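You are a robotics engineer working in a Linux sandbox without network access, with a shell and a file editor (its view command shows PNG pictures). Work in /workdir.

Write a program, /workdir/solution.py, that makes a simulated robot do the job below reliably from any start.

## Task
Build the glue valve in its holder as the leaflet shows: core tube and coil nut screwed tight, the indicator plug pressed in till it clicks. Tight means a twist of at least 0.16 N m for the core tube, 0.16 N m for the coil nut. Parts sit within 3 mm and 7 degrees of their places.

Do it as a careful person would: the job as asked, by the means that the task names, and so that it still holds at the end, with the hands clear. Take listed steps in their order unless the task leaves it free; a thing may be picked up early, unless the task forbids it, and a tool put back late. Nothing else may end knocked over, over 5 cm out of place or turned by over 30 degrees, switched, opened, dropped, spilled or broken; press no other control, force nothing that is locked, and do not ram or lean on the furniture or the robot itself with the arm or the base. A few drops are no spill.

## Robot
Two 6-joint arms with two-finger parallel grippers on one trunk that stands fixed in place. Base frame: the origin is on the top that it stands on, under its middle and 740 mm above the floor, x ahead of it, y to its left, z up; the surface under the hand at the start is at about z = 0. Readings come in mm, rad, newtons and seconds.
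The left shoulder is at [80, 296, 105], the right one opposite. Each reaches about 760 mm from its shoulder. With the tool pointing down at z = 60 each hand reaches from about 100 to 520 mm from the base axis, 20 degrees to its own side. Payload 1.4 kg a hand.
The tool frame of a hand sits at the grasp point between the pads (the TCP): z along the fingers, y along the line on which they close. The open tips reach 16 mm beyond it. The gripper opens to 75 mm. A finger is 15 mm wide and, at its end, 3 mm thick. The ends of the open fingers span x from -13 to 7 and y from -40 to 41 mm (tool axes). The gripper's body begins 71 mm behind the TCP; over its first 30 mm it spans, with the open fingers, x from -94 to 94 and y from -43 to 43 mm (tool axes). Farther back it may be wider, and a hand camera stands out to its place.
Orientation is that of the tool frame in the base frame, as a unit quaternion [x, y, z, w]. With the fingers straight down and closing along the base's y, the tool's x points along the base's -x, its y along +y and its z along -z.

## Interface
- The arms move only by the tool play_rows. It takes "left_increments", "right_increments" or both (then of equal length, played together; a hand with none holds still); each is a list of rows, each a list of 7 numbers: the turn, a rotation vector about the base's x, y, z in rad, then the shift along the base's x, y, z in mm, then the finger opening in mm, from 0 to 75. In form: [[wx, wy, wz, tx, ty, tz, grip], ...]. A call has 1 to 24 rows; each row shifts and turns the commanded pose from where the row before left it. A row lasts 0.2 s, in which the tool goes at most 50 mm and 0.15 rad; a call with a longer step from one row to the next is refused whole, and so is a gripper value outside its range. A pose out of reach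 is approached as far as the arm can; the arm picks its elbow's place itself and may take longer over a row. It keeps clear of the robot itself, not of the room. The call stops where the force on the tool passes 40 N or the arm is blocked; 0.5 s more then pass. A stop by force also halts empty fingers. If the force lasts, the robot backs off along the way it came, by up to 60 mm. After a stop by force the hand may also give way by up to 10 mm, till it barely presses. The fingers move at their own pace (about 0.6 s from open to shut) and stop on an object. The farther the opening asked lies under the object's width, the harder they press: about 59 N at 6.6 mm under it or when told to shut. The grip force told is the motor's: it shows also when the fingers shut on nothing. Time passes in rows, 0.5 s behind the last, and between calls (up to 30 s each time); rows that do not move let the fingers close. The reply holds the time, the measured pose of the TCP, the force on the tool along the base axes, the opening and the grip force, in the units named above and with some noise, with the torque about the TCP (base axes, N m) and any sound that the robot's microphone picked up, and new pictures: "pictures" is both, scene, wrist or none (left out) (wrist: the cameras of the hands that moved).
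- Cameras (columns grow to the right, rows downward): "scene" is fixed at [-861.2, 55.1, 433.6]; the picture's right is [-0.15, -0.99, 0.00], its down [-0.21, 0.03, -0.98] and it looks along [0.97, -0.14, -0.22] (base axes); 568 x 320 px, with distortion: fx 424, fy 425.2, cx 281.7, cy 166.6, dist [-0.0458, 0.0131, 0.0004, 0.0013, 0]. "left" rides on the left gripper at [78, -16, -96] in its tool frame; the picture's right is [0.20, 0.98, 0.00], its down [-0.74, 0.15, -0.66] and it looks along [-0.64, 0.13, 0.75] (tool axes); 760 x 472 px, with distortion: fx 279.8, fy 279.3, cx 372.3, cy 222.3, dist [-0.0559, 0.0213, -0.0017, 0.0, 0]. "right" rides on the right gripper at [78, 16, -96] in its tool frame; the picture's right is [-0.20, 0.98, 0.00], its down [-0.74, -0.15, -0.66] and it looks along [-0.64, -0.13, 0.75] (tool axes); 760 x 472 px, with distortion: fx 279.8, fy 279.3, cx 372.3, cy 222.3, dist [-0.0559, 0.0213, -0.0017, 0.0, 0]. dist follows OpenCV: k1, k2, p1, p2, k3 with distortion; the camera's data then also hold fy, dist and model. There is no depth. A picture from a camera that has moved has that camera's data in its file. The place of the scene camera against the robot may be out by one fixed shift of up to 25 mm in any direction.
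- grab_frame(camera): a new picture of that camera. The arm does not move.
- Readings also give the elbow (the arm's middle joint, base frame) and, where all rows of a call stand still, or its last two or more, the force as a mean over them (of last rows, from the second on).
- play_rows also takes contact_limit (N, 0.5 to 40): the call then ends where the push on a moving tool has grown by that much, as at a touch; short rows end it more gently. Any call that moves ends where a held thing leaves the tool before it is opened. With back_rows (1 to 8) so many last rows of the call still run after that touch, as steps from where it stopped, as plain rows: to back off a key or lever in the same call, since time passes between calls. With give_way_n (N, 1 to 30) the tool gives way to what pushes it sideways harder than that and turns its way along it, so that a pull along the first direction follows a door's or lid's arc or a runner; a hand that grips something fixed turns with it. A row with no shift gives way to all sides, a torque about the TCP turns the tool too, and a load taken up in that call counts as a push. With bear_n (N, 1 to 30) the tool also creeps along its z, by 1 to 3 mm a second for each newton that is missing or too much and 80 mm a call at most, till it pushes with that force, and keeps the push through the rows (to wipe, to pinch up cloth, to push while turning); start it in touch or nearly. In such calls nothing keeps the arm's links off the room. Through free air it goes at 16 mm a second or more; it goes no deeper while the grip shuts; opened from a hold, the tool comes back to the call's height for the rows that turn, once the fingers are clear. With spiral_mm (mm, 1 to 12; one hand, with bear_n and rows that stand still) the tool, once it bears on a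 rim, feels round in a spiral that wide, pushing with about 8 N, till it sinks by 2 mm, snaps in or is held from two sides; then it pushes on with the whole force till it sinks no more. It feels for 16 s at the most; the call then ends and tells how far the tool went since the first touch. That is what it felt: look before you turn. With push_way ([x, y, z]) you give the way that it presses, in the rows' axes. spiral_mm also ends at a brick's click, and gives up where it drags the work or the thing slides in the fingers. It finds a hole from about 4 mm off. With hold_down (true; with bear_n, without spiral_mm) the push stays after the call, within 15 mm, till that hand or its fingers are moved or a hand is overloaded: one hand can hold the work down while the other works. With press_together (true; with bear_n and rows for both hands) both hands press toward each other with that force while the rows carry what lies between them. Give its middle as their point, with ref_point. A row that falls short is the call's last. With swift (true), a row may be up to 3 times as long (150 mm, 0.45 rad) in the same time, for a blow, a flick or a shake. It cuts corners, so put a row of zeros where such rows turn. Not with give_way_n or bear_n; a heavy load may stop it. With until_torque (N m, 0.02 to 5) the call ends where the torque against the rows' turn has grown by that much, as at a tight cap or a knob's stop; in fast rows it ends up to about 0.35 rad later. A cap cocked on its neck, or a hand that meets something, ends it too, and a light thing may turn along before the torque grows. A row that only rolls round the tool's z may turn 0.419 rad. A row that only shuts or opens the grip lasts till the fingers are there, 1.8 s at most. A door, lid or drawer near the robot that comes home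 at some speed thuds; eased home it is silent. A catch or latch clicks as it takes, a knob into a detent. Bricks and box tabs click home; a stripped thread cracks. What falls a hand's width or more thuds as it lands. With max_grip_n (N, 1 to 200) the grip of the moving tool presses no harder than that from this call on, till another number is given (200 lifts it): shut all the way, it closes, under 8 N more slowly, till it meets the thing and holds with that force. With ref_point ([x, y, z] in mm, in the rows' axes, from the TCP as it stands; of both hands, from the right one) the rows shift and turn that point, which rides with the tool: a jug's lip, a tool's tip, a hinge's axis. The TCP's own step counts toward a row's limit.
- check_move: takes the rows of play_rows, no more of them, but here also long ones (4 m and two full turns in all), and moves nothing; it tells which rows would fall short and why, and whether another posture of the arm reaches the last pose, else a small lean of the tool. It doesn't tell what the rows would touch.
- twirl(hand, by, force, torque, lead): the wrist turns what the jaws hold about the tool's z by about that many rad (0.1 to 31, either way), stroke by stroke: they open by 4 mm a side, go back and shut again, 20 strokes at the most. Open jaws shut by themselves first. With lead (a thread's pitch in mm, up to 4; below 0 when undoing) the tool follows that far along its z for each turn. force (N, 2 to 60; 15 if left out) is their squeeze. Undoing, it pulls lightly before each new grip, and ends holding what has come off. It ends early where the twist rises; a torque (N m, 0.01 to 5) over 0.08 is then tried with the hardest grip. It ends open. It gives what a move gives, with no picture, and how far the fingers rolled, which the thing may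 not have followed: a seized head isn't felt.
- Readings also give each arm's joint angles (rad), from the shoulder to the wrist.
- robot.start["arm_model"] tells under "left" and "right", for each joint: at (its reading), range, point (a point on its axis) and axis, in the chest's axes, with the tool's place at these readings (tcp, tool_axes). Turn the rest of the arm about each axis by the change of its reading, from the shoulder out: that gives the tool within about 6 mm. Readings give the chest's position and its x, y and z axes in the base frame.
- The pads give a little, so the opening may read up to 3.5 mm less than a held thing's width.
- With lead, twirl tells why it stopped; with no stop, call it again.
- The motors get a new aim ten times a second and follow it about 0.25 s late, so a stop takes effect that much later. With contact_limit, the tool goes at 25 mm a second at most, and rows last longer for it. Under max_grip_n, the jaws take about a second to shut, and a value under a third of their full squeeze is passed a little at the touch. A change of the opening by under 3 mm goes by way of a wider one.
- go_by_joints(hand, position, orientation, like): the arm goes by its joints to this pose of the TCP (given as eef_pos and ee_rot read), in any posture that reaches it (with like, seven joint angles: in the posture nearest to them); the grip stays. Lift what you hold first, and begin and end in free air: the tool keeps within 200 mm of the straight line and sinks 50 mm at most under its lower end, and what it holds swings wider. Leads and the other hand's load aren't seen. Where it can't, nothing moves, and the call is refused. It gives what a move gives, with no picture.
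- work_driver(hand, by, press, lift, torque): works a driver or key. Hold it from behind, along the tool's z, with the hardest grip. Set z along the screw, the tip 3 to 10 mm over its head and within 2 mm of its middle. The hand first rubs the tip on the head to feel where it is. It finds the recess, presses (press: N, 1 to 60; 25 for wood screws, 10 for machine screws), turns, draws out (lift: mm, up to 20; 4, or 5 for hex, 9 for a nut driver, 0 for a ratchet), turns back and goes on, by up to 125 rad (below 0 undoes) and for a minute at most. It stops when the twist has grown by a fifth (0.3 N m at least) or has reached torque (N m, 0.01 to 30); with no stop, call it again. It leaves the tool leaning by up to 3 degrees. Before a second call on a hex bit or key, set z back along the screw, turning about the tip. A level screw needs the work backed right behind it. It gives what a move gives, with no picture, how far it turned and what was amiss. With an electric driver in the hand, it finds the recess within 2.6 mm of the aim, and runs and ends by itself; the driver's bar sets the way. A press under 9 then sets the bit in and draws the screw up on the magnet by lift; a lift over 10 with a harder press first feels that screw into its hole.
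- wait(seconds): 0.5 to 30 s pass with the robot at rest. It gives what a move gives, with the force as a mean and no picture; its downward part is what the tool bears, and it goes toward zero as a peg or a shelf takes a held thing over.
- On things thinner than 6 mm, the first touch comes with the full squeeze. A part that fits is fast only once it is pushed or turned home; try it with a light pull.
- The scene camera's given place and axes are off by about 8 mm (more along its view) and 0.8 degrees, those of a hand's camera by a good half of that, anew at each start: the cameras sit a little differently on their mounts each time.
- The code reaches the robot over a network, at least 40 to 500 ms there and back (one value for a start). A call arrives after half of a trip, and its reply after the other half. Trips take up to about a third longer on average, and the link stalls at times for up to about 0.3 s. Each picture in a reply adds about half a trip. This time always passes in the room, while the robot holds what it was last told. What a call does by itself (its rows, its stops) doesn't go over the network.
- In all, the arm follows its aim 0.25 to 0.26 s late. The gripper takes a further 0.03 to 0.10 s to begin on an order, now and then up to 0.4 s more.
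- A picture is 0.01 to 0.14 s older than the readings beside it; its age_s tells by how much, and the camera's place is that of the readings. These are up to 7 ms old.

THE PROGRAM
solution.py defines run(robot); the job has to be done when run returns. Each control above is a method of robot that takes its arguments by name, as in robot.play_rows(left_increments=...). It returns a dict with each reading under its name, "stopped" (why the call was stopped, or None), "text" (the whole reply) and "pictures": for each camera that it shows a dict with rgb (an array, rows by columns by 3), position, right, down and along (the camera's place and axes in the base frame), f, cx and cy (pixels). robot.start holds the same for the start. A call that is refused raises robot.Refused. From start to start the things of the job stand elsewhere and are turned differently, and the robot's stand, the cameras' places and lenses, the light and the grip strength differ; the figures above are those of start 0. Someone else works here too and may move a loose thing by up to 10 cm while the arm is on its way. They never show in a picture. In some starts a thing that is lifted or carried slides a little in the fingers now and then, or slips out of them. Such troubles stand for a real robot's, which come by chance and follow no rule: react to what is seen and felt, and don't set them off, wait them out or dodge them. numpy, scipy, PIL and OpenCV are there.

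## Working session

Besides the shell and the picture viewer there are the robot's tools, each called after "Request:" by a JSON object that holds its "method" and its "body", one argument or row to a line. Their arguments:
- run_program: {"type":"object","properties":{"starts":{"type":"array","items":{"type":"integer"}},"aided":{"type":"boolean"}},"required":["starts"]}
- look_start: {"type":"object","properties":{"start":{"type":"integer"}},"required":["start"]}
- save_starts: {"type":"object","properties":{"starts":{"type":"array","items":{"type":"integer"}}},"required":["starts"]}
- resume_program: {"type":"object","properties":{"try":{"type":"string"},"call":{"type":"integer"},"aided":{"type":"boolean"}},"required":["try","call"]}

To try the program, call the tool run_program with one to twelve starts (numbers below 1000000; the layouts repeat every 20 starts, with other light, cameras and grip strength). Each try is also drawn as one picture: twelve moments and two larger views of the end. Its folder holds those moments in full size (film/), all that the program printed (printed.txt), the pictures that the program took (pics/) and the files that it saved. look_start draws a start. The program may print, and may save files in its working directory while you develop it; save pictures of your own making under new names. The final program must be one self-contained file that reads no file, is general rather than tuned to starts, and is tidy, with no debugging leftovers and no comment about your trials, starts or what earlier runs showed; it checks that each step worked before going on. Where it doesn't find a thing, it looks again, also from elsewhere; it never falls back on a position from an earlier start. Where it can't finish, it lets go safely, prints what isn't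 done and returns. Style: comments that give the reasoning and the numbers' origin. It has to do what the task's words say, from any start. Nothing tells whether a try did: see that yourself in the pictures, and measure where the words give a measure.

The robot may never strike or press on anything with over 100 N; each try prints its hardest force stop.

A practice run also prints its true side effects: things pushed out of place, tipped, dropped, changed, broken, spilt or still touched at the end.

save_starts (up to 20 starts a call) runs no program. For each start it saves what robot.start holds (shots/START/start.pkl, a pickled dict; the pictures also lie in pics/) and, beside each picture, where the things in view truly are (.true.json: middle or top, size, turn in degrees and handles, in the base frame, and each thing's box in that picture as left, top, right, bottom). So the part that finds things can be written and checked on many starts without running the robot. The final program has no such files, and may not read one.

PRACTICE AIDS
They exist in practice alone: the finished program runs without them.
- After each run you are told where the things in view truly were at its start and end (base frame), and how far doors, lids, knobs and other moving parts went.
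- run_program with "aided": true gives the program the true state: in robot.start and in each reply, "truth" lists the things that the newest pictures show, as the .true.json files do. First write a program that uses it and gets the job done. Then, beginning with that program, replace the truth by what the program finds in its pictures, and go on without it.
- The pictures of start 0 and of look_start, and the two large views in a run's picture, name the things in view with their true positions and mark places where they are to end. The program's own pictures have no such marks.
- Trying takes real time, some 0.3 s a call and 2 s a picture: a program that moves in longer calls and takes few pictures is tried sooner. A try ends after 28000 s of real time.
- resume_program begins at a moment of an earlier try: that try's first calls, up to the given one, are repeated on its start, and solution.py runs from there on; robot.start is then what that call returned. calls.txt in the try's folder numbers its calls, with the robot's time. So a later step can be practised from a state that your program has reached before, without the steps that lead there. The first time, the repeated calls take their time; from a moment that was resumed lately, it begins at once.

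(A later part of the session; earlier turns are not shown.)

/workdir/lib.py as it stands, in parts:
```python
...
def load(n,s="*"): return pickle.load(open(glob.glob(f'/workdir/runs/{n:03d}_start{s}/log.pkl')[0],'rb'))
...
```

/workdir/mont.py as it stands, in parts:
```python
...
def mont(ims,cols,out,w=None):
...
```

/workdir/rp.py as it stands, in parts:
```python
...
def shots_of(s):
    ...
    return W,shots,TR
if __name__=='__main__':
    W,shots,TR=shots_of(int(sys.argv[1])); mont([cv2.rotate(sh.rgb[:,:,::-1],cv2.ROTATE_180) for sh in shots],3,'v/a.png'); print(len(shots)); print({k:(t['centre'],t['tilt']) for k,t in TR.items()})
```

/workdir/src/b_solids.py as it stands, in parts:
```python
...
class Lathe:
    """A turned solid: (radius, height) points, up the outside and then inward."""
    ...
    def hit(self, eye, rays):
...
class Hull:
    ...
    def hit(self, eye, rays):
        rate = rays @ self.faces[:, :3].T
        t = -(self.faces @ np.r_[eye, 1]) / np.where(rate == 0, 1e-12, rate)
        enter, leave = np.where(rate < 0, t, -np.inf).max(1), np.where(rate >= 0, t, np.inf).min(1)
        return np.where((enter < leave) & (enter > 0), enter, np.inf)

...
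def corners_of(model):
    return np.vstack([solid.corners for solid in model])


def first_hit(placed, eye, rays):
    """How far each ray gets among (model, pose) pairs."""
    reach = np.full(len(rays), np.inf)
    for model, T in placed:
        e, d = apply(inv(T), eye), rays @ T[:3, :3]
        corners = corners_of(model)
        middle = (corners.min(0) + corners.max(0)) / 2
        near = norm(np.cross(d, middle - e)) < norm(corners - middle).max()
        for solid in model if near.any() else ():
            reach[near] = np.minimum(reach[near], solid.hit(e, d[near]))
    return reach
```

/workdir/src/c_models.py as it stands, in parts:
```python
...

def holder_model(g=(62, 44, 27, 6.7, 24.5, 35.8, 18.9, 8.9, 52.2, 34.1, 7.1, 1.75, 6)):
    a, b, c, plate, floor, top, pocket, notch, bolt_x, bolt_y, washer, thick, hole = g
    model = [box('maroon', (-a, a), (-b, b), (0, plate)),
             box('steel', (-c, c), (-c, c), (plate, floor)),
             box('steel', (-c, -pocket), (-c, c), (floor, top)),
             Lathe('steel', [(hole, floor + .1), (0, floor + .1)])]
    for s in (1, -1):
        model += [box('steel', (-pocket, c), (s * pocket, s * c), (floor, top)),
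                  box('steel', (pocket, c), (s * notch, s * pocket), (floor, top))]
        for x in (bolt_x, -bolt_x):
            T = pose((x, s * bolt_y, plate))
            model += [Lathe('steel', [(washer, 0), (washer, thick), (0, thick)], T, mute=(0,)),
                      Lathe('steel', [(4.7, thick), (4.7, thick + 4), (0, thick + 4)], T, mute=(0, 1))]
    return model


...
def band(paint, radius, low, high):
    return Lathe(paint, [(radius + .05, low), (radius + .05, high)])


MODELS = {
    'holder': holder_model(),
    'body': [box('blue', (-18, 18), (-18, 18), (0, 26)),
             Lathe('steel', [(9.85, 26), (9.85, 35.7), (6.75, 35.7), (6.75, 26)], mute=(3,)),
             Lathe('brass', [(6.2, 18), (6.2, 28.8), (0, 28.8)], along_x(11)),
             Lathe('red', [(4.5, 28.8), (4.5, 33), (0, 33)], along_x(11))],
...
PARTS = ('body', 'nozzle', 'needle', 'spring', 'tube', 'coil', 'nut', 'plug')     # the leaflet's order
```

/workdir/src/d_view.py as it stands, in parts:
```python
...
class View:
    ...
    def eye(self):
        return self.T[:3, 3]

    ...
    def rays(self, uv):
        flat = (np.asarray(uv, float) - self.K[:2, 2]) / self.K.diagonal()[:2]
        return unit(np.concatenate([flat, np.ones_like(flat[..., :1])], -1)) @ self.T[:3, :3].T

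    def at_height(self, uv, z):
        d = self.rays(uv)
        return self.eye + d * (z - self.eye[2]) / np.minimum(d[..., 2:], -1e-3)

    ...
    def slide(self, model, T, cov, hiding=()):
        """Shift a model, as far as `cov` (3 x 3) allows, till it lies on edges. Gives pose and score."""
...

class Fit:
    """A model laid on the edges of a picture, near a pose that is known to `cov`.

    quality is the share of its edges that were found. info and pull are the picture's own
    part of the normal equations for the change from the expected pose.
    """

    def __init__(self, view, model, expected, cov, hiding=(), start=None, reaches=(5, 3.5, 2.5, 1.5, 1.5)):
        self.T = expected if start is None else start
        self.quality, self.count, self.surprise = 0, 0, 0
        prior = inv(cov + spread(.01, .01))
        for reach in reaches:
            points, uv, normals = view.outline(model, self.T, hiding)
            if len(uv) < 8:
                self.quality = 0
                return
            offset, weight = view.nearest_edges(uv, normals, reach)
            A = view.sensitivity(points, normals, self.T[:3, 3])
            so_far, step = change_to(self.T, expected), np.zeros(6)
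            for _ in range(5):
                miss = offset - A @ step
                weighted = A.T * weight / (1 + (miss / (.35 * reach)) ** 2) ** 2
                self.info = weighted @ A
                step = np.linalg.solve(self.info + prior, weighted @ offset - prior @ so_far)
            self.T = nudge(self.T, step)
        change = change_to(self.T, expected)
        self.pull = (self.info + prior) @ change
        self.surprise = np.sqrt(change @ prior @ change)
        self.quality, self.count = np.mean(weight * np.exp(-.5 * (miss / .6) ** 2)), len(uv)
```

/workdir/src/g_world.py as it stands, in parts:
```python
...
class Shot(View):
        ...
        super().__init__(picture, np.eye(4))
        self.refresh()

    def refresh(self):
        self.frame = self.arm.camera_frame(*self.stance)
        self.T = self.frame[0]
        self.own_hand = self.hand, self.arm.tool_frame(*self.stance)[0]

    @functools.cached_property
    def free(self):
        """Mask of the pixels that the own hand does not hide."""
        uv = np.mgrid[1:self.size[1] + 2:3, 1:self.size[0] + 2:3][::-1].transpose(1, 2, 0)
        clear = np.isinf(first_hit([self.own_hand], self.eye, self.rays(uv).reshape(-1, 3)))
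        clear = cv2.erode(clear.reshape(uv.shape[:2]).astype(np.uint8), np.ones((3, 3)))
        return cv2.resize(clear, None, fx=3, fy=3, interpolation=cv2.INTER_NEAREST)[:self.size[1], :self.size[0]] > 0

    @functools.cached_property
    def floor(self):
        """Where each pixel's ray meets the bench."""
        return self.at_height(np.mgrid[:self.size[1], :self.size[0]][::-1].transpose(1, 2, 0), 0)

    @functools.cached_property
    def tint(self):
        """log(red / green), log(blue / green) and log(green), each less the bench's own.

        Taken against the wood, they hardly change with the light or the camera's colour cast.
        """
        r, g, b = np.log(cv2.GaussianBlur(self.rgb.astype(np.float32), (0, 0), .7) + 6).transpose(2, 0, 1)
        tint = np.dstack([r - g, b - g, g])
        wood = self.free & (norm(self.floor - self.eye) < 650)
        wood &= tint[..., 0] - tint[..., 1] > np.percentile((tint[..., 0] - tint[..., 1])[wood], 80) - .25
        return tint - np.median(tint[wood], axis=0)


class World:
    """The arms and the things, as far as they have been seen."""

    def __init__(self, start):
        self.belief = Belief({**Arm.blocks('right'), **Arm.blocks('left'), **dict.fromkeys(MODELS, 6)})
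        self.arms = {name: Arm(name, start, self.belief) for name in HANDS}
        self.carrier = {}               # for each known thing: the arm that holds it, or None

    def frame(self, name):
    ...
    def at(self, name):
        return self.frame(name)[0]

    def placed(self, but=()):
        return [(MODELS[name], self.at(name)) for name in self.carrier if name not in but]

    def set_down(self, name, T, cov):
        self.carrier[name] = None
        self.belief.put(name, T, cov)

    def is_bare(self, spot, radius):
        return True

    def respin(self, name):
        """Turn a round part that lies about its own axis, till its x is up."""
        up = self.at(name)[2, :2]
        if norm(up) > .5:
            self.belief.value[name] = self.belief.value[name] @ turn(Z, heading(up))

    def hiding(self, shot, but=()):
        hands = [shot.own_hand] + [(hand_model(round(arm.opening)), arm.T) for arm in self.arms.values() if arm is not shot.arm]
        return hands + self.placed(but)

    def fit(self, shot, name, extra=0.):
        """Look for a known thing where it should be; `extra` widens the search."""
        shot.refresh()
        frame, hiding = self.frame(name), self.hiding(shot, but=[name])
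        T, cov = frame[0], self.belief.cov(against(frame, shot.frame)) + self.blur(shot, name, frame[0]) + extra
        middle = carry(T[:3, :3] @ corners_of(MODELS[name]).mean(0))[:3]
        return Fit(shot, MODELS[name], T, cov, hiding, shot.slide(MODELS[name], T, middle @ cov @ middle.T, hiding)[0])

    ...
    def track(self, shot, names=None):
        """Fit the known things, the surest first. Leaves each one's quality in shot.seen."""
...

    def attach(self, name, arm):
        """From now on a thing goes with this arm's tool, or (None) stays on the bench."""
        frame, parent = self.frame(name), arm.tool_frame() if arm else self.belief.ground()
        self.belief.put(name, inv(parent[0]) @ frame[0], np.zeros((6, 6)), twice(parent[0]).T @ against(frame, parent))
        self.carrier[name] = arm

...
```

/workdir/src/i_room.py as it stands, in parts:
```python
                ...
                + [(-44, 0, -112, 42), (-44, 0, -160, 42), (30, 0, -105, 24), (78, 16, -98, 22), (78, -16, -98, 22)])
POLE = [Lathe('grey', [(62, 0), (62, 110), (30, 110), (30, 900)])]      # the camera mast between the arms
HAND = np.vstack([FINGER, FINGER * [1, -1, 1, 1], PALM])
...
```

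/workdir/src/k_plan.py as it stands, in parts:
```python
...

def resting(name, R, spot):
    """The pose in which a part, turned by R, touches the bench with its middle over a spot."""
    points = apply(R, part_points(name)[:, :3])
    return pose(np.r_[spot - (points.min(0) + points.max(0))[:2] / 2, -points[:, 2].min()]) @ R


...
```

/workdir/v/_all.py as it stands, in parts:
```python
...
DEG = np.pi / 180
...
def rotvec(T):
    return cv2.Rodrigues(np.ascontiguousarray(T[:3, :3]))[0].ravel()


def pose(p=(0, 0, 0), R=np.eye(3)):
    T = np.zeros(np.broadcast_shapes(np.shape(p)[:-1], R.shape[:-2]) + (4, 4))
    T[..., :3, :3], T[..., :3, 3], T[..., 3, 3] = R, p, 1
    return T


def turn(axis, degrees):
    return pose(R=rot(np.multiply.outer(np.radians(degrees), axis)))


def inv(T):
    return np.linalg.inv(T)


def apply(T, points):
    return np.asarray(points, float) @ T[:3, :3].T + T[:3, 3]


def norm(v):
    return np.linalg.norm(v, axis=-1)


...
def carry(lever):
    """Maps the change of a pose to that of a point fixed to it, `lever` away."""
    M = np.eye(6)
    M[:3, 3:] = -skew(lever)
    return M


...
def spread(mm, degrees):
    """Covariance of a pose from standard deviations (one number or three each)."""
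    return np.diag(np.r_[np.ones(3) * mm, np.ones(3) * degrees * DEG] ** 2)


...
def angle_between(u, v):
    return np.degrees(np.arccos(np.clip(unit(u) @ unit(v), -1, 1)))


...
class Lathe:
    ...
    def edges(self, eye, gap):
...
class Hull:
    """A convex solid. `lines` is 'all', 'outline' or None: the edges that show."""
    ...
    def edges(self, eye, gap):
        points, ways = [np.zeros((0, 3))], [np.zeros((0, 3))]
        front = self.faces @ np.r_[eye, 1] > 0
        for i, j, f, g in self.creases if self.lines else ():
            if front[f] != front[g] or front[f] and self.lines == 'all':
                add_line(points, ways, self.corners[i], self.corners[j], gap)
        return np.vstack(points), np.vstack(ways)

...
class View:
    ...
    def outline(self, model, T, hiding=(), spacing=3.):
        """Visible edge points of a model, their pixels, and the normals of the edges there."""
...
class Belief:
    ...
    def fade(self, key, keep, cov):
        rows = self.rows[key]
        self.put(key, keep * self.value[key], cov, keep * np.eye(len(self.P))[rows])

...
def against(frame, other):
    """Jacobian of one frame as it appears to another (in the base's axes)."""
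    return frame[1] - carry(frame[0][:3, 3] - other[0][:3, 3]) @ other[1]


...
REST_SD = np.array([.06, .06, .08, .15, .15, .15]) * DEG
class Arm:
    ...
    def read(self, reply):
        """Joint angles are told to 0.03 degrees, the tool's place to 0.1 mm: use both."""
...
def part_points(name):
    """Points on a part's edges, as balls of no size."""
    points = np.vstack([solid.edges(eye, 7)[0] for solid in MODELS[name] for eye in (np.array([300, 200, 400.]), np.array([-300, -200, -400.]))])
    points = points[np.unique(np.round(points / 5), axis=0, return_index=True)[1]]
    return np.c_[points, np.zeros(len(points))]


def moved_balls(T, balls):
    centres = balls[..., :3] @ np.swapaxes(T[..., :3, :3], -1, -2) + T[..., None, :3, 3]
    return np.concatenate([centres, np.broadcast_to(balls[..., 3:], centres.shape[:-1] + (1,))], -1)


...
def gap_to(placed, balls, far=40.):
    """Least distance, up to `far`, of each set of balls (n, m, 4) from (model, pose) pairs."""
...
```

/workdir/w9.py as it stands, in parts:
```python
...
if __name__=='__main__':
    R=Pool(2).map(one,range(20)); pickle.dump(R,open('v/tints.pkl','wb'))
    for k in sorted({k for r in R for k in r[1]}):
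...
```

View /workdir/v/a.png

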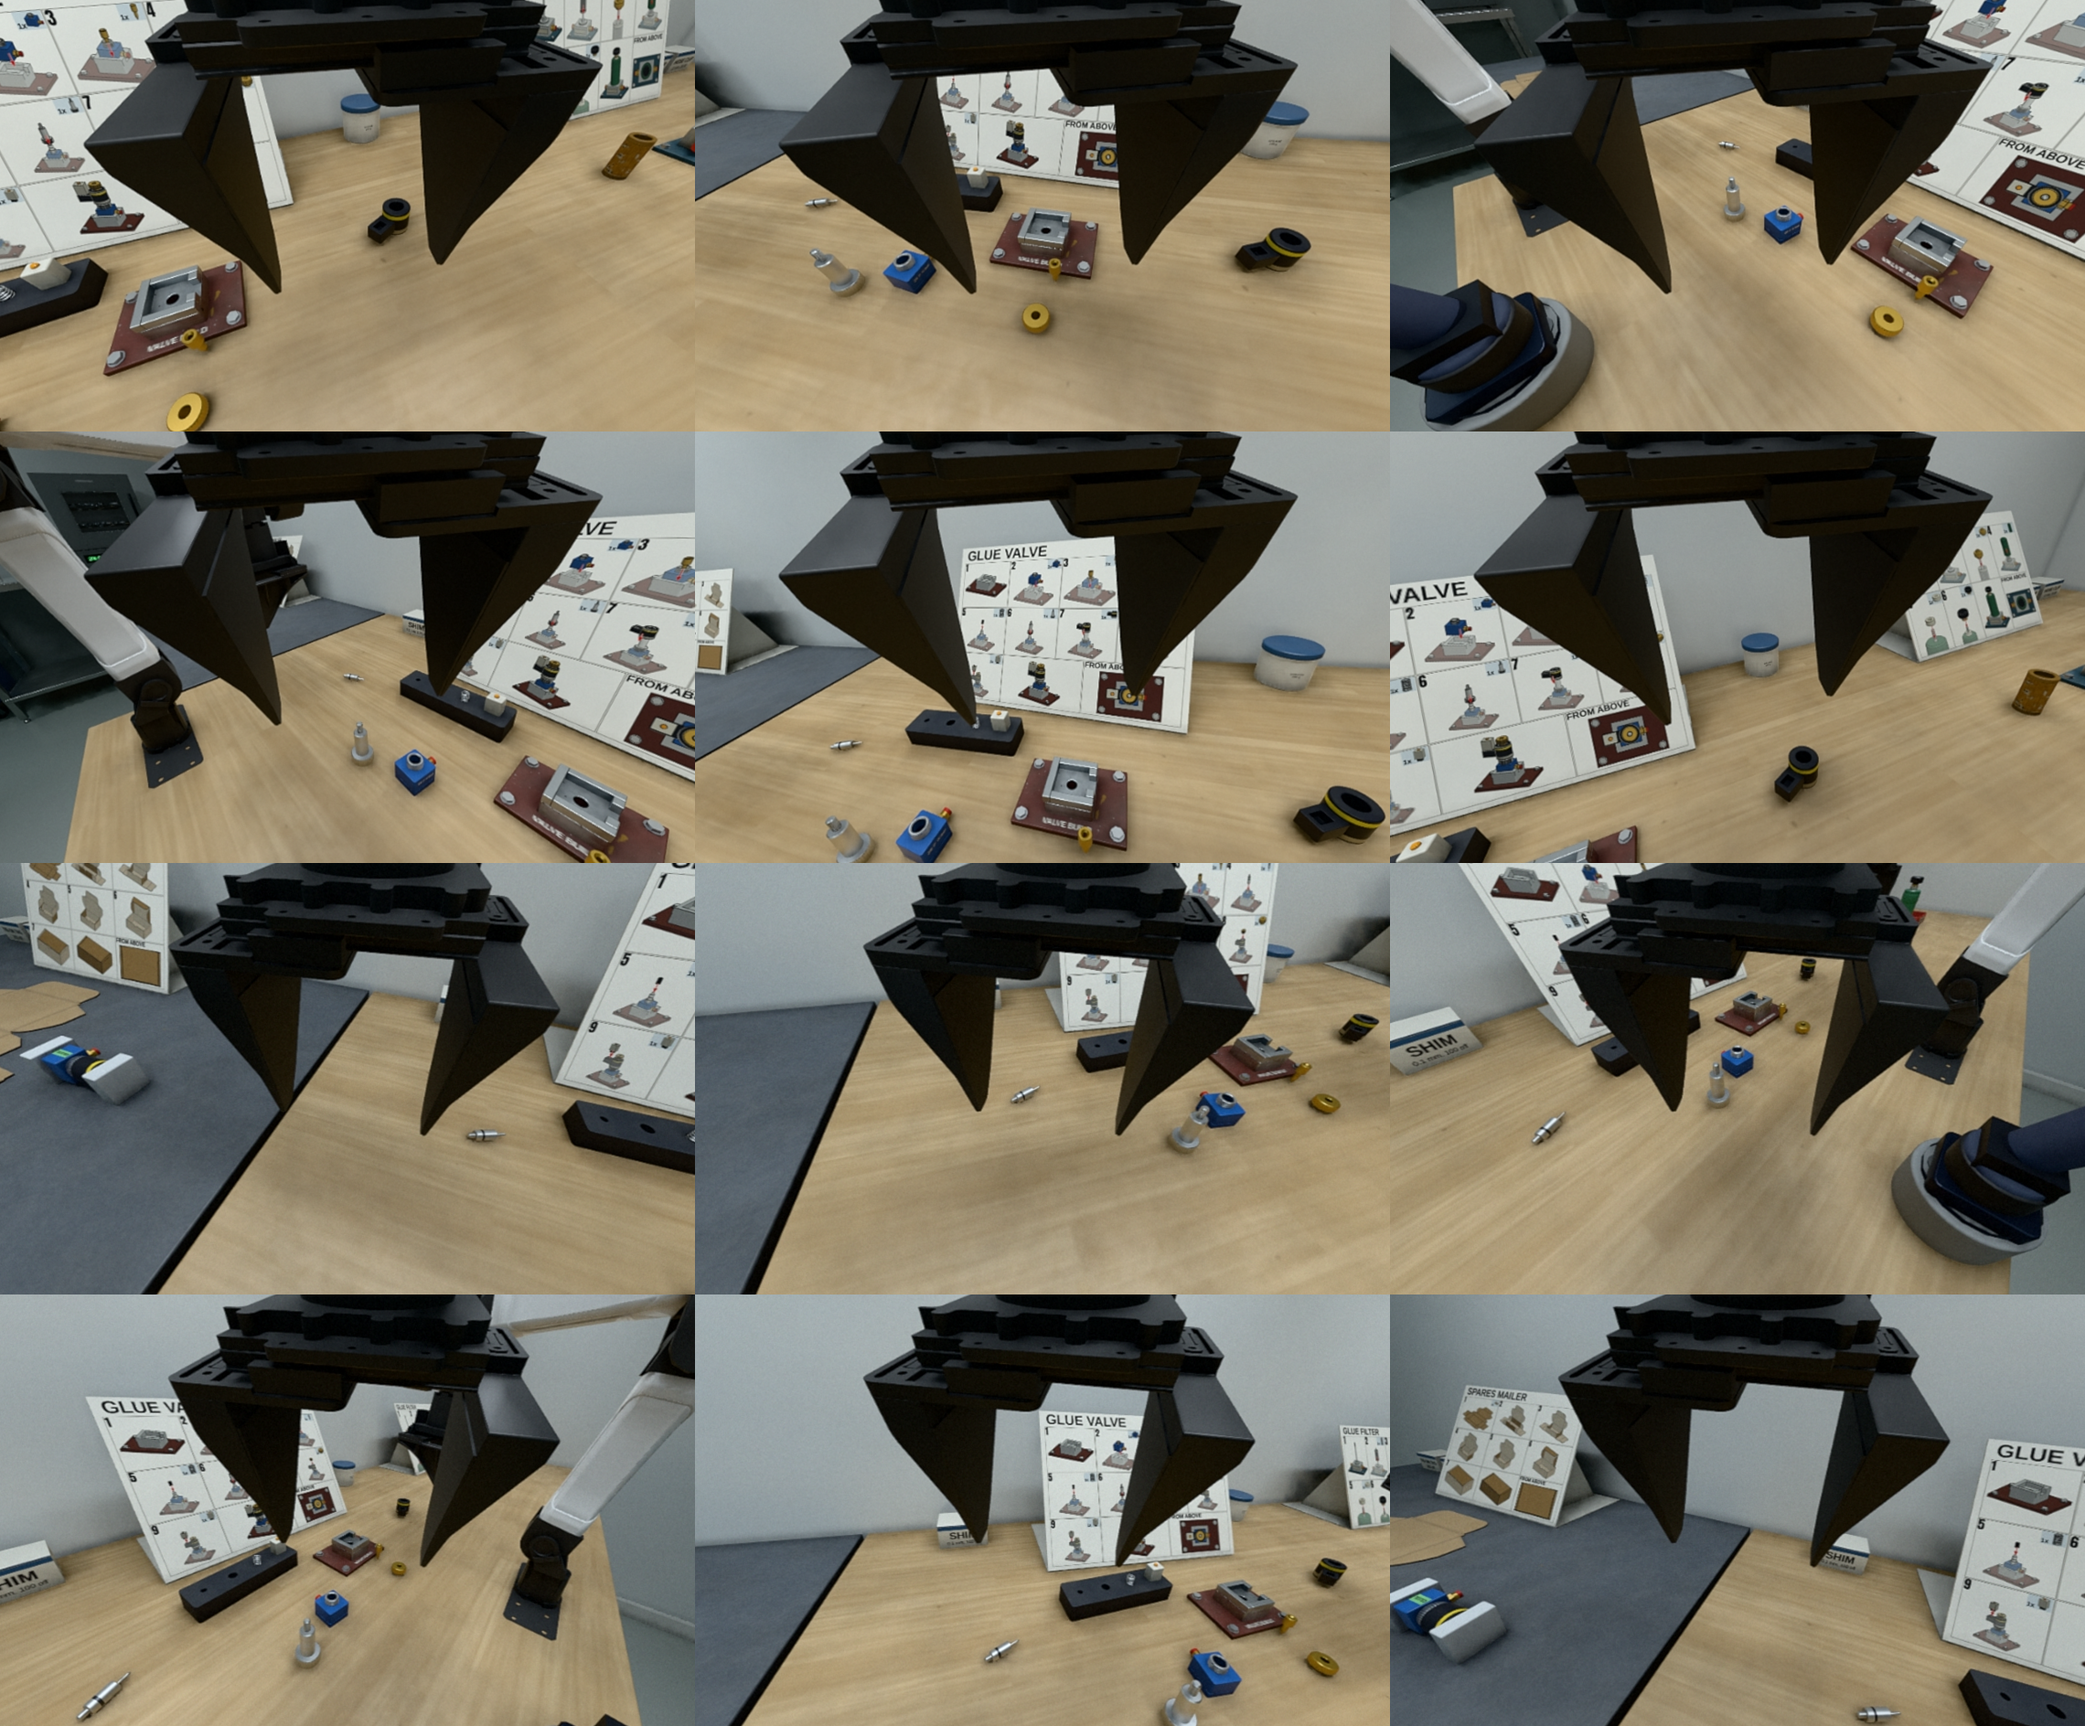

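```bash
cd /workdir && python3 - <<'E'
import re
s=open('src/c_models.py').read()
for a,b in dict(maroon='RED',red='RED',steel='GREY',cream='GREY',paper='GREY',black='BLACK',blue='BLUE',brass='BRASS',yellow='BRASS',orange='BRASS').items(): s=s.replace("'%s'"%a,b)
s=s.replace("band(BRASS, 17.9, 27.6, 33.1), band(GREY, 17.9, 2, 8.6)","band(BRASS, 17.9, 27.6, 33.1), band(WOOD, 17.9, 2, 8.6)")
s=s.replace("def holder_model(","WOOD, BLUE, BRASS, GREY, BLACK, RED, HIDDEN = range(7)      # the paints that are told apart\n\n\ndef holder_model(")
open('src/c_models.py','w').write(s)
s=open('src/i_room.py').read().replace("Lathe('grey'","Lathe(HIDDEN"); open('src/i_room.py','w').write(s)
s=open('src/b_solids.py').read()
i=s.index('def first_hit')
s=s[:i]+'''def cast(placed, eye, rays):
    """How far each ray gets among (model, pose) pairs, and the paint that it meets (0: none)."""
    reach, paint = np.full(len(rays), np.inf), np.zeros(len(rays), np.uint8)
    for model, T in placed:
        e, d = apply(inv(T), eye), rays @ T[:3, :3]
        corners = corners_of(model)
        middle = (corners.min(0) + corners.max(0)) / 2 - e
        near = np.flatnonzero(middle @ middle - (d @ middle) ** 2 < norm(corners - e - middle).max() ** 2)
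        for solid in model if len(near) else ():
            far = solid.hit(e, d[near])
            first = far < reach[near]
            reach[near[first]], paint[near[first]] = far[first], solid.paint
    return reach, paint


def first_hit(placed, eye, rays):
    return cast(placed, eye, rays)[0]
'''
open('src/b_solids.py','w').write(s)
s=open('src/g_world.py').read()
i=s.index("    @functools.cached_property\n    def tint"); j=s.index("class World")
s=s[:i]+'''    @functools.cached_property
    def paints(self):
        """The paint of each pixel.

        Told by log(red / green), log(blue / green) and log(green), each less the wood's own in
        this picture: so taken, they hardly change with the light or the camera's colour cast.
        """
        r, g, b = np.log(cv2.GaussianBlur(self.rgb.astype(np.float32), (0, 0), .7) + 6).transpose(2, 0, 1)
        tint, usual = np.dstack([r - g, b - g, g]), [.15, -.28, 5]
        wood = tint[self.free & (abs(tint - usual) < [.13, .17, .6]).all(2)]
        red, blue, light = (tint - np.median(np.vstack([wood, usual]), axis=0)).transpose(2, 0, 1)
        rules = {HIDDEN: ~self.free, BLUE: (red < -.35) & (blue > .5), RED: (red > .1) & (red + .5 * blue > .2),
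                 BRASS: (blue < -.25) & (light > -1.3), BLACK: light + np.minimum(red - blue, 0) < -1.15, GREY: blue - red > .17}
        return np.select(list(rules.values()), list(rules), WOOD).astype(np.uint8)


'''+s[j:]
open('src/g_world.py','w').write(s)
E
cat > x1.py <<'E'
from rp import *
COL=np.array([(120,170,200),(255,60,0),(0,220,255),(255,255,255),(0,0,0),(0,0,255),(90,90,90)],np.uint8)
ims=[]
for a in sys.argv[1:]:
    s,k=map(int,a.split(':')); W,shots,TR=shots_of(s); sh=shots[k]
    ims+=[cv2.rotate(x,cv2.ROTATE_180) for x in (sh.rgb[:,:,::-1],COL[sh.paints])]
mont(ims,2,'v/a.png')
E
python3 x1.py 1:2 6:1 12:8 17:7
```

```text
(no output)
```

View /workdir/v/a.png

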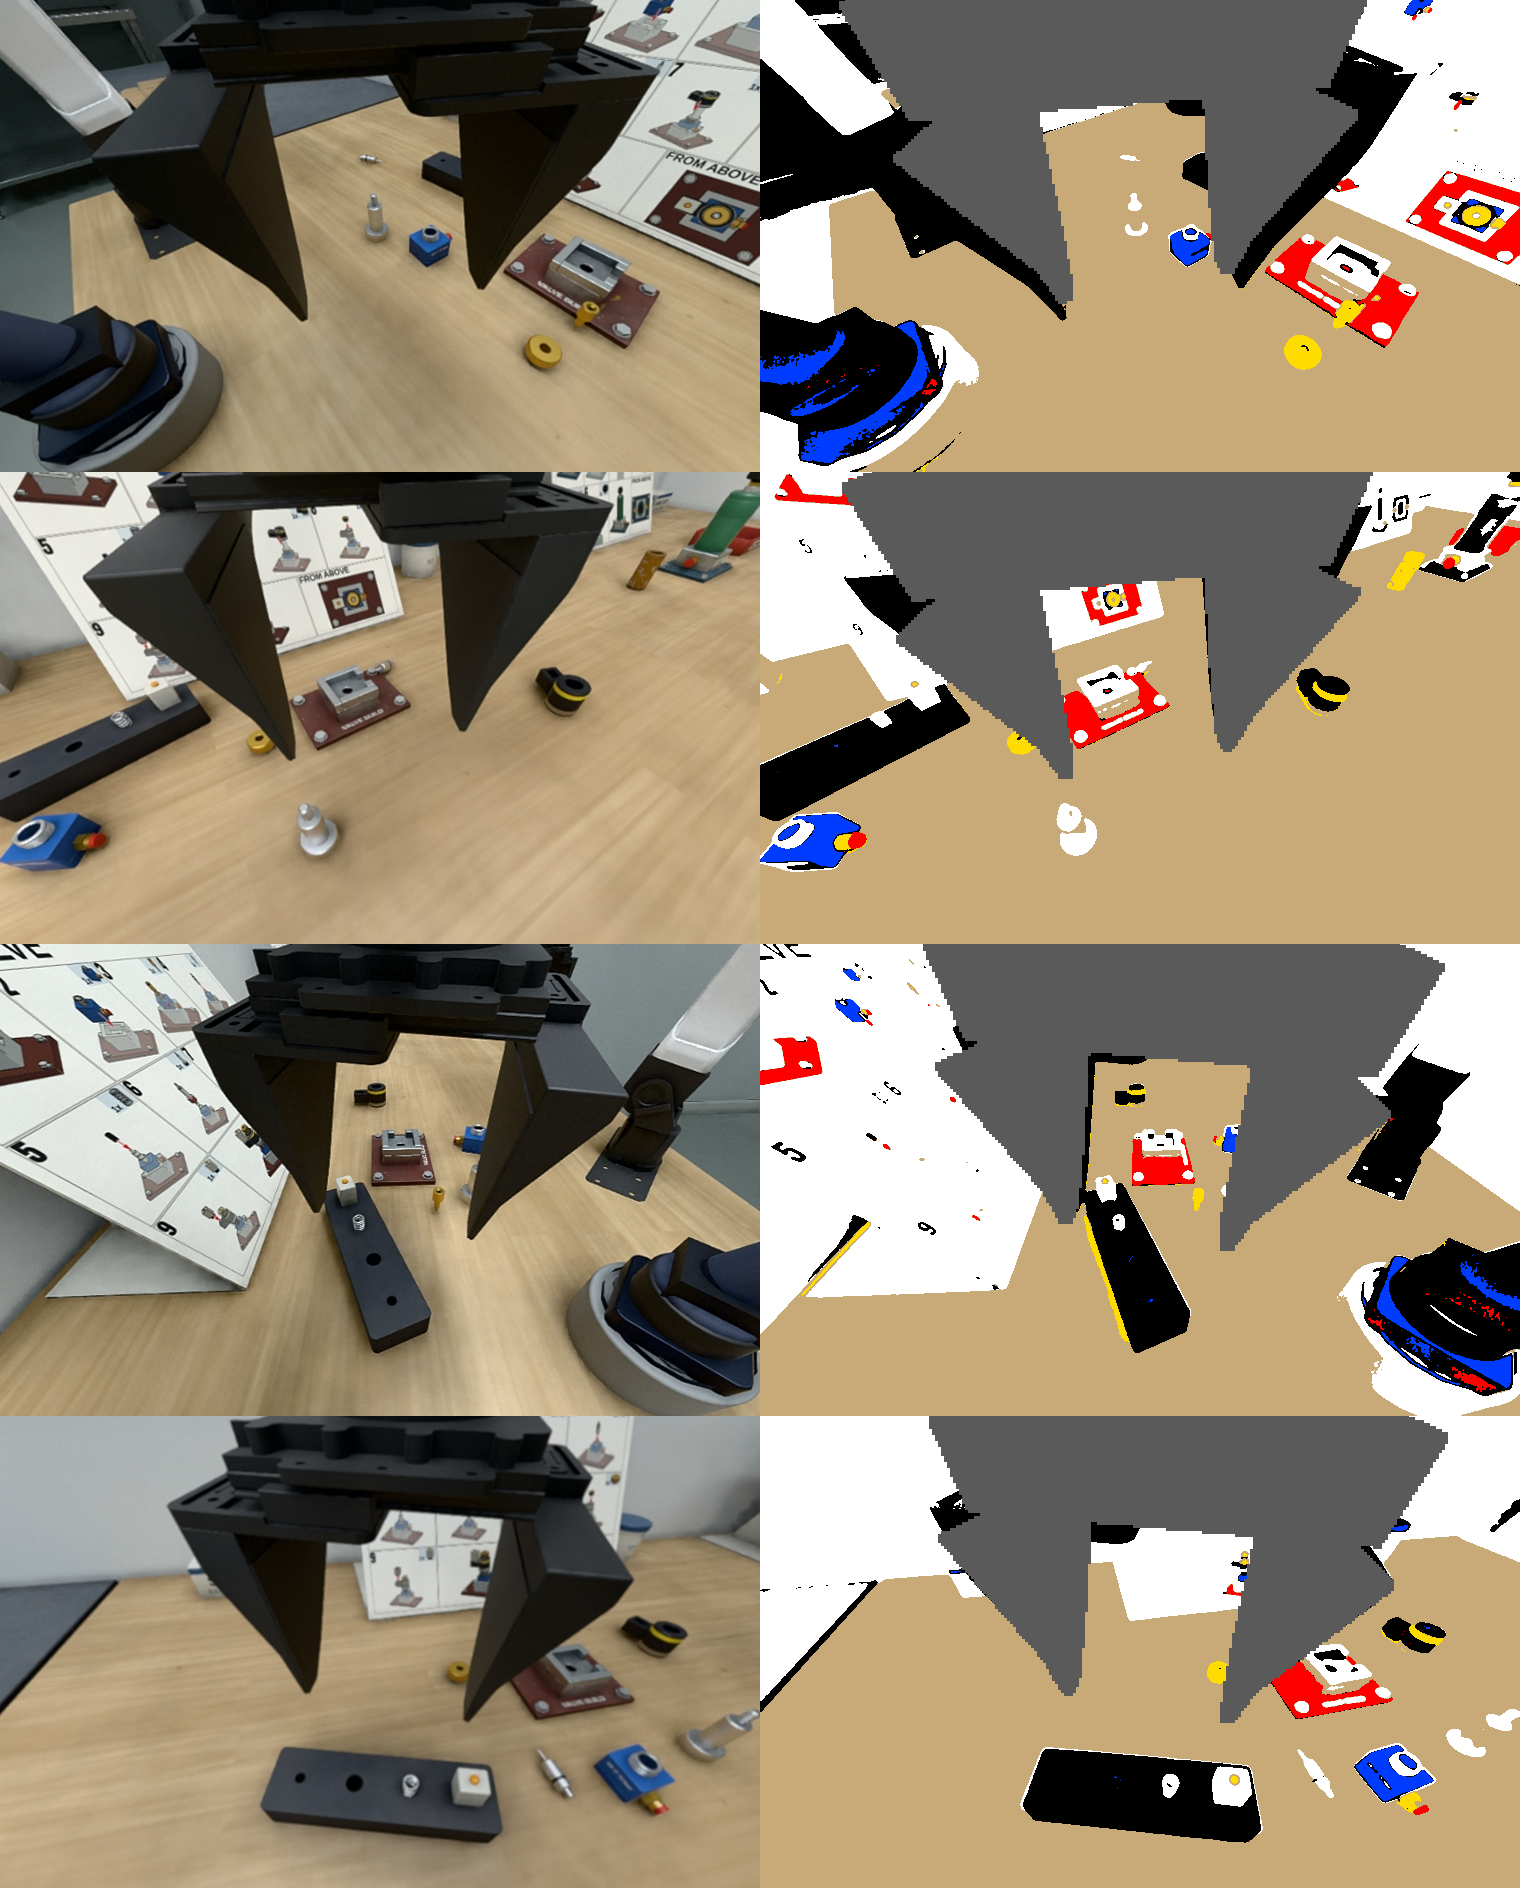

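```bash
cd /workdir && cat > src/h_find.py <<'E'


# ---------------------------------------------------------------- finding things

KEY = {**dict.fromkeys(MODELS, GREY), 'holder': RED, 'rack': BLACK, 'coil': BLACK, 'body': BLUE, 'nozzle': BRASS, 'nut': BRASS}

# What a pixel (column: the paint seen) says for a thing that has a paint there (row). Steel
# mirrors the wood. The last row is for a margin round the thing, where it should have ended.
#                 wood blue brass grey black red hidden
GAIN = np.array([[0, 0, 0, 0, 0, 0, 0],
                 [-1, 1, -.5, .2, .3, -.5, 0],
                 [-.7, -.5, 1, -.3, 0, -.2, 0],
                 [-.25, -.5, -.5, 1, 0, -.5, 0],
                 [-1, -.3, .2, .2, 1, -.3, 0],
                 [-.7, -.5, 0, 0, .2, 1, 0],
                 [0, -.5, -.5, -.5, -.5, -.5, 0]], np.float32)


def blobs(mask):
    """Middle and size (pixels) of each connected patch of a mask."""
    mask = cv2.morphologyEx(mask.astype(np.uint8), cv2.MORPH_OPEN, np.ones((2, 2)))
    stats, middles = cv2.connectedComponentsWithStats(cv2.morphologyEx(mask, cv2.MORPH_CLOSE, np.ones((5, 5))))[2:]
    return zip(middles[1:], stats[1:, cv2.CC_STAT_AREA])


def middle_of(name):
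    corners = corners_of(MODELS[name])
    return (corners.min(0) + corners.max(0)) / 2, norm(np.ptp(corners, axis=0)) / 2


def resting(name, R, spot=(0, 0)):
    """The pose in which a thing, turned by R, touches the bench with its middle over a spot."""
    return pose(np.r_[spot - apply(R, middle_of(name)[0])[:2], -apply(R, part_points(name)[:, :3])[:, 2].min()]) @ R


@functools.lru_cache
def stances(name):
    """The poses in which a thing can come to rest, at turns 20 degrees apart."""
    standing = [] if name == 'needle' else [np.eye(4)] + [turn(Y, 180)] * (name in PARTS and name != 'tube')
    lying = [turn(Y, -99.5 if name == 'tube' else -90) if name != 'tube' else turn(Y, 99.5)] * (name in PARTS)
    if name in ROUND:
        return [resting(name, R) for R in standing + [spin @ lying[0] for spin in turn(Z, range(0, 360, 20))]]
    lying += [turn(X, 90), turn(X, -90)] * len(lying)
    return [resting(name, spin @ R) for R in standing + lying for spin in turn(Z, range(0, 360, 20))]


class Finder:
    """Looks for one thing in some pictures: first by its paints, then by its edges."""

    def __init__(self, world, name, shots):
        self.world, self.name, self.shots = world, name, shots
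        self.middle, self.radius = middle_of(name)
        self.paints = {shot: world.unexplained(shot, name) for shot in shots}

    def match(self, shot, T, reach):
        """How well the thing's paints agree with a picture (up to 1), and its pose, best shifted by
        up to `reach` sixteenths of its radius."""
        middle = apply(T, self.middle)
        centre, step = shot.pixels(middle), self.radius * shot.K[0, 0] / max((middle - shot.eye) @ shot.T[:3, 2], 50) / 16
        grid = lambda n: centre + step * np.mgrid[-n:n + 1, -n:n + 1].T
        drawn = cast([(MODELS[self.name], T)], shot.eye, shot.rays(grid(19)).reshape(-1, 3))[1].reshape(39, 39)
        inner, outer = (cv2.dilate(drawn, np.ones((n, n))) > 0 for n in (3, 7))
        area = max(np.count_nonzero(drawn), 1)
        drawn[outer & ~inner] = HIDDEN
        seen = np.lib.stride_tricks.sliding_window_view(label_at(self.paints[shot], grid(19 + reach)), drawn.shape)
        scores = GAIN[drawn[drawn > 0], seen[:, :, drawn > 0]].sum(2) / area
        best = np.unravel_index(scores.argmax(), scores.shape)
        return scores[best], pose(shot.at_height(grid(reach)[best], middle[2]) - middle) @ T

    def guesses(self, shot):
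        """For each patch of the thing's main paint and of about its size, the stances that match best."""
        for centre, pixels in blobs(self.paints[shot] == KEY[self.name]):
            spot = shot.at_height(centre, 15)
            far = norm(spot - shot.eye)
            size = np.sqrt(pixels) * ((spot - shot.eye) @ shot.T[:3, 2]) / shot.K[0, 0] / self.radius
            if far < 400 + 4 * self.radius and .25 < size < 2.2 and pixels > 20:
                middles = [apply(T, self.middle) for T in stances(self.name)]
                matches = [self.match(shot, pose(shot.at_height(centre, m[2]) - m) @ T, 8) for T, m in zip(stances(self.name), middles)]
                yield from sorted(matches, key=lambda match: -match[0])[:4]

    def check(self, shot, T):
        """Lay the model on the picture's edges. Gives their quality and the pose, still on the bench."""
        model, hiding = MODELS[self.name], self.world.hiding(shot, but=[self.name])
        cov = self.world.belief.cov(against((T, 0), shot.frame)) + self.world.looseness(self.name, T)
        start = shot.slide(model, T, cov[:3, :3], hiding)[0]
        fit = Fit(shot, model, T, cov, hiding, start, (7, 5, 4, 3, 2, 1.5, 1.5))
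        was, found = apply(T, self.middle), apply(fit.T, self.middle)
        spin = turn(Z, rotvec(fit.T @ inv(T))[2] / DEG)
        return fit.quality * min(1, fit.count / 30), pose(shot.at_height(shot.pixels(found), was[2])) @ spin @ pose(-was) @ T

    def candidates(self):
        found = []
        guesses = sorted(((score, T, shot) for shot in self.shots for score, T in self.guesses(shot)), key=lambda guess: -guess[0])
        for score, T, shot in guesses[:24]:
            if score > .15:
                quality, T = self.check(shot, T)
                scores = [self.match(other, T, 4)[0] for other in self.shots]
                found.append((quality, score, self.match(shot, T, 2)[0], np.sum(scores), T, shot))
        return found
E
python3 - <<'E'
s=open('/workdir/src/c_models.py').read()
s+="ROUND = ('nozzle', 'needle', 'spring', 'tube', 'nut')\n"
open('/workdir/src/c_models.py','w').write(s)
s=open('/workdir/src/k_plan.py').read()
i=s.index('def resting'); j=s.index('Move = ')
open('/workdir/src/k_plan.py','w').write(s[:i]+s[j:])
s=open('/workdir/src/d_view.py').read()
s=s.replace('''class Fit:''','''def label_at(labels, uv):
    uv = uv.astype(np.float32)
    return cv2.remap(labels, uv[..., 0], uv[..., 1], cv2.INTER_NEAREST, borderValue=HIDDEN)


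class Fit:''')
s=s.replace('''    def at_height(self''','''    def coarse_cast(self, placed):
        """The paints of (model, pose) pairs as a picture, cast for every third pixel."""
        uv = np.mgrid[1:self.size[0] + 2:3, 1:self.size[1] + 2:3].T
        paint = cast(placed, self.eye, self.rays(uv).reshape(-1, 3))[1].reshape(uv.shape[:2])
        return paint.repeat(3, 0).repeat(3, 1)[:self.size[1], :self.size[0]]

    def at_height(self''')
open('/workdir/src/d_view.py','w').write(s)
s=open('/workdir/src/g_world.py').read()
i=s.index('    @functools.cached_property\n    def free'); j=s.index('    @functools.cached_property\n    def paints')
s=s[:i]+s[j:]
s=s.replace("        wood = tint[self.free &","        hand = cv2.dilate(self.coarse_cast([self.own_hand]), np.ones((7, 7))) > 0\n        wood = tint[~hand &").replace("HIDDEN: ~self.free","HIDDEN: hand")
s=s.replace('''    def is_bare(self, spot, radius):
        return True
''','''    def is_bare(self, spot, radius):
        return True

    def looseness(self, name, T):
        """How far a thing that was just found may be from its stance: on the holder's plate it may lean."""
        middle = apply(T, middle_of(name)[0])
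        leans = name in PARTS and gap_to([(MODELS['holder'], self.at('holder'))], moved_balls(T, part_points(name))[None]) < 6
        cov = spread((5, 5, 5), (10, 10, 10)) if leans else spread((5, 5, .1), (.1, .1, 10))
        return carry(T[:3, 3] - middle) @ cov @ carry(T[:3, 3] - middle).T

    def unexplained(self, shot, name=None):
        """A picture's paints, less what the known things (but one) account for."""
        shot.refresh()
        drawn, paints = shot.coarse_cast(self.placed(but=[name])), shot.paints.copy()
        near = lambda mask: cv2.dilate(mask.astype(np.uint8), np.ones((7, 7))) > 0
        for paint in BLUE, BRASS, GREY, BLACK, RED:
            paints[near(drawn == paint) & (paints == paint)] = HIDDEN
        paints[(drawn == HIDDEN) | (drawn > 0) & (paints == WOOD)] = HIDDEN
        return paints
''')
s=s.replace('''    def attach(self''','''    def review(self, shots, names):
        """Track things in earlier pictures; in each, the arm had a rest error of its own."""
        for shot in shots:
            self.belief.fade((shot.arm.name, 'rest'), 0, np.diag(REST_SD ** 2))
            self.track(shot, names)
            self.belief.fade((shot.arm.name, 'rest'), 0, np.diag(REST_SD ** 2))

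    def attach(self''')
open('/workdir/src/g_world.py','w').write(s)
s=open('/workdir/src/c_models.py').read().replace("Hull(GREY, [(x, y, z) for x in (-210","Hull(HIDDEN, [(x, y, z) for x in (-210")
open('/workdir/src/c_models.py','w').write(s)
E
cat > x2.py <<'E'
from rp import *
from multiprocessing import Pool
TP={r[0]:r[2] for r in pickle.load(open('v/tints.pkl','rb'))}
def err(n,T,U):
    m=middle_of(n)[0]; d=norm(apply(T,m)-apply(U,m))
    if n in ROUND: a=angle_between(T[:3,2],U[:3,2])
    else:
        a=norm(rotvec(T@inv(U)))/DEG
        if n in('rack','plug'): a=min(a,norm(rotvec(T@turn(Z,180)@inv(U)))/DEG)
    return d,a
def one(s):
    cv2.setNumThreads(1); W,shots,TR=shots_of(s); out=[]; t0=time.time()
    for n in ['holder','rack','body','coil','tube','nut','nozzle','needle']:
        t=time.time(); C=Finder(W,n,shots).candidates(); U=TP[s].get(n)
        out.append((s,n,time.time()-t,[(*c[:4],*(err(n,c[4],U) if U is not None else (999,999)),shots.index(c[5]),c[4]) for c in C]))
        if U is None: continue
        if n=='holder':
            q,_,_,_,T,sh0=max((c for c in C if err(n,c[4],U)[1]<30),key=lambda c:c[0]*c[2]); W.set_down(n,T,spread((30,30,.05),(.05,.05,8)))
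            W.review(sorted(shots,key=lambda x:(x is not sh0,x.arm is not sh0.arm,norm(x.eye-T[:3,3]))),[n]); W.set_down('leaflet',TP[s]['leaflet'],spread(1,1))
        else: W.set_down(n,U,spread((3,3,.1),(.1,.1,2))); W.review(shots,[n])
    return out
if __name__=='__main__':
    R=sum(Pool(2).map(one,[int(a) for a in sys.argv[1:]] or range(20)),[]); pickle.dump(R,open('v/cands.pkl','wb'))
    for s,n,t,C in R:
        good=[c for c in C if c[4]<(80 if n=='holder' else 15) and c[5]<25]; bad=[c for c in C if not any(c is g for g in good)]
        f=lambda L:str(np.array(max(L,key=lambda c:c[0]*c[2])[:7])) if L else '-'
        print(s,f'{n:7s} {t:4.1f}s',len(good),f(good),len(bad),f(bad))
E
export OMP_NUM_THREADS=1 OPENBLAS_NUM_THREADS=1; time python3 x2.py 1 6
```

```text
1 holder   5.1s 8 [ 0.63  0.3   0.57  3.44 19.35  0.33  4.  ] 16 [  0.62   0.31   0.51   3.3   21.33 179.86   1.  ]
1 rack     1.5s 14 [0.76 0.65 0.85 5.68 6.62 0.62 9.  ] 10 [  0.41   0.71   0.74   1.59 492.6    9.5    8.  ]
1 body     3.3s 7 [0.6  0.69 0.8  5.72 1.62 1.31 9.  ] 17 [ 0.57  0.68  0.76  5.14  9.52 89.95  9.  ]
1 coil     5.4s 7 [0.58 0.85 0.83 5.29 1.63 0.83 1.  ] 17 [  0.61   0.8    0.78   5.04   0.99 179.96   5.  ]
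1 tube     1.8s 0 - 24 [  0.48   0.73   0.78   0.77 270.94  99.4   10.  ]
1 nut      1.2s 3 [0.71 0.96 0.96 6.75 3.09 0.02 0.  ] 21 [  0.56   0.94   0.94   6.65   2.94 179.98   1.  ]
1 nozzle   1.1s 5 [0.77 0.91 0.92 7.46 0.79 0.01 2.  ] 19 [ 0.48  0.88  0.9   2.46 15.63 90.01  2.  ]
1 needle   1.4s 0 - 24 [  0.23   0.72   0.7    2.85 261.7   72.73   3.  ]
6 holder   4.6s 10 [0.63 0.4  0.66 5.26 4.6  0.89 4.  ] 14 [  0.58   0.4    0.66   5.22   4.64 179.15   4.  ]
6 rack     1.3s 10 [0.78 0.75 0.85 5.75 3.02 0.4  1.  ] 14 [  0.31   0.82   0.79   1.56 303.47  48.26   2.  ]
6 body     3.6s 7 [0.73 0.62 0.79 4.14 3.08 0.41 9.  ] 17 [ 0.66  0.63  0.7   3.38  7.78 90.29  9.  ]
6 coil     4.5s 14 [0.55 0.72 0.7  4.63 3.68 2.45 1.  ] 10 [  0.52   0.57   0.57   3.46   4.79 180.     1.  ]
6 tube     2.0s 3 [0.54 0.77 0.76 1.66 2.78 0.08 1.  ] 21 [  0.31   0.67   0.71   1.87 292.63  99.47   4.  ]
6 nut      1.7s 7 [0.66 0.96 0.97 8.32 4.97 0.   4.  ] 17 [  0.69   0.98   0.97   8.3    4.85 180.     3.  ]
6 nozzle   1.2s 5 [0.7  0.9  0.85 4.39 8.13 0.   4.  ] 19 [ 0.63  0.9   0.93  0.81 11.17 90.   10.  ]
6 needle   2.1s 0 - 24 [  0.2    0.71   0.63   1.56 237.15  22.29   9.  ]
real	0m23.507s
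user	0m44.413s
sys	0m0.644s
```

```bash
cd /workdir && cat > x3.py <<'E'
from x2 import *
COL=np.array([(120,170,200),(255,60,0),(0,220,255),(255,255,255),(0,0,0),(0,0,255),(90,90,90)],np.uint8)
s,name=int(sys.argv[1]),sys.argv[2]; W,shots,TR=shots_of(s)
for n,U in TP[s].items():
    if n!=name: W.set_down(n,U,spread((3,3,.1),(.1,.1,2)))
W.review(shots,None); F=Finder(W,name,shots); ims=[]
for k in map(int,sys.argv[3:]):
    sh=shots[k]; im=COL[F.paints[sh]].copy(); rgb=sh.rgb[:,:,::-1].copy()
    for sc,T in F.guesses(sh):
        if sc>.15:
            for p in sh.outline(MODELS[name],T)[1].astype(int): rgb[p[1],p[0]]=(0,255,0)
            print(k,round(sc,2),err(name,T,TP[s][name]))
    ims+=[cv2.rotate(x,cv2.ROTATE_180) for x in (rgb,im)]
mont(ims,2,'v/a.png')
E
python3 x3.py 1 tube 2 10 7
```

```text
2 0.3 (np.float64(291.74376176685104), np.float64(99.37868271735526))
2 0.27 (np.float64(293.91350685448214), np.float64(99.3697722628818))
2 0.23 (np.float64(295.3572704527612), np.float64(99.63022770906316))
2 0.18 (np.float64(291.74376176685104), np.float64(99.4022211827976))
2 0.28 (np.float64(5.640277313019944), np.float64(0.13026459805389073))
2 0.22 (np.float64(40.48510521709756), np.float64(99.43755116246814))
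2 0.36 (np.float64(6.158373087205399), np.float64(0.13026459805389073))
2 0.23 (np.float64(38.48607138650672), np.float64(99.56241066018387))
2 0.21 (np.float64(39.880688839461754), np.float64(99.59775717411965))
2 0.2 (np.float64(79.26103177056399), np.float64(99.43755116246814))
10 0.47 (np.float64(4.383082080660954), np.float64(0.13026459805389073))
10 0.44 (np.float64(32.02344592231276), np.float64(99.4321840489911))
10 0.35 (np.float64(37.45270633826741), np.float64(99.47431018862086))
10 0.34 (np.float64(22.277041656507034), np.float64(99.56777981544468))
10 0.53 (np.float64(2.1855012791249298), np.float64(0.13026459805389073))
10 0.52 (np.float64(30.74419192485166), np.float64(99.4321840489911))
10 0.39 (np.float64(33.65494525147769), np.float64(99.47431018862086))
10 0.38 (np.float64(22.376267959216246), np.float64(99.56777981544468))
10 0.15 (np.float64(215.61358864172982), np.float64(99.52564217475737))
7 0.44 (np.float64(38.93666521647432), np.float64(99.4321840489911))
7 0.39 (np.float64(7.5885790853615225), np.float64(0.13026459805389073))
7 0.29 (np.float64(24.32050253088034), np.float64(99.56777981544468))
7 0.26 (np.float64(25.38580121527093), np.float64(99.60174271413163))
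7 0.45 (np.float64(7.331874771340479), np.float64(0.13026459805389073))
7 0.38 (np.float64(33.4697871946724), np.float64(99.4321840489911))
7 0.31 (np.float64(28.297416892883767), np.float64(99.56777981544468))
7 0.27 (np.float64(28.297416892883778), np.float64(99.60174271413163))
```

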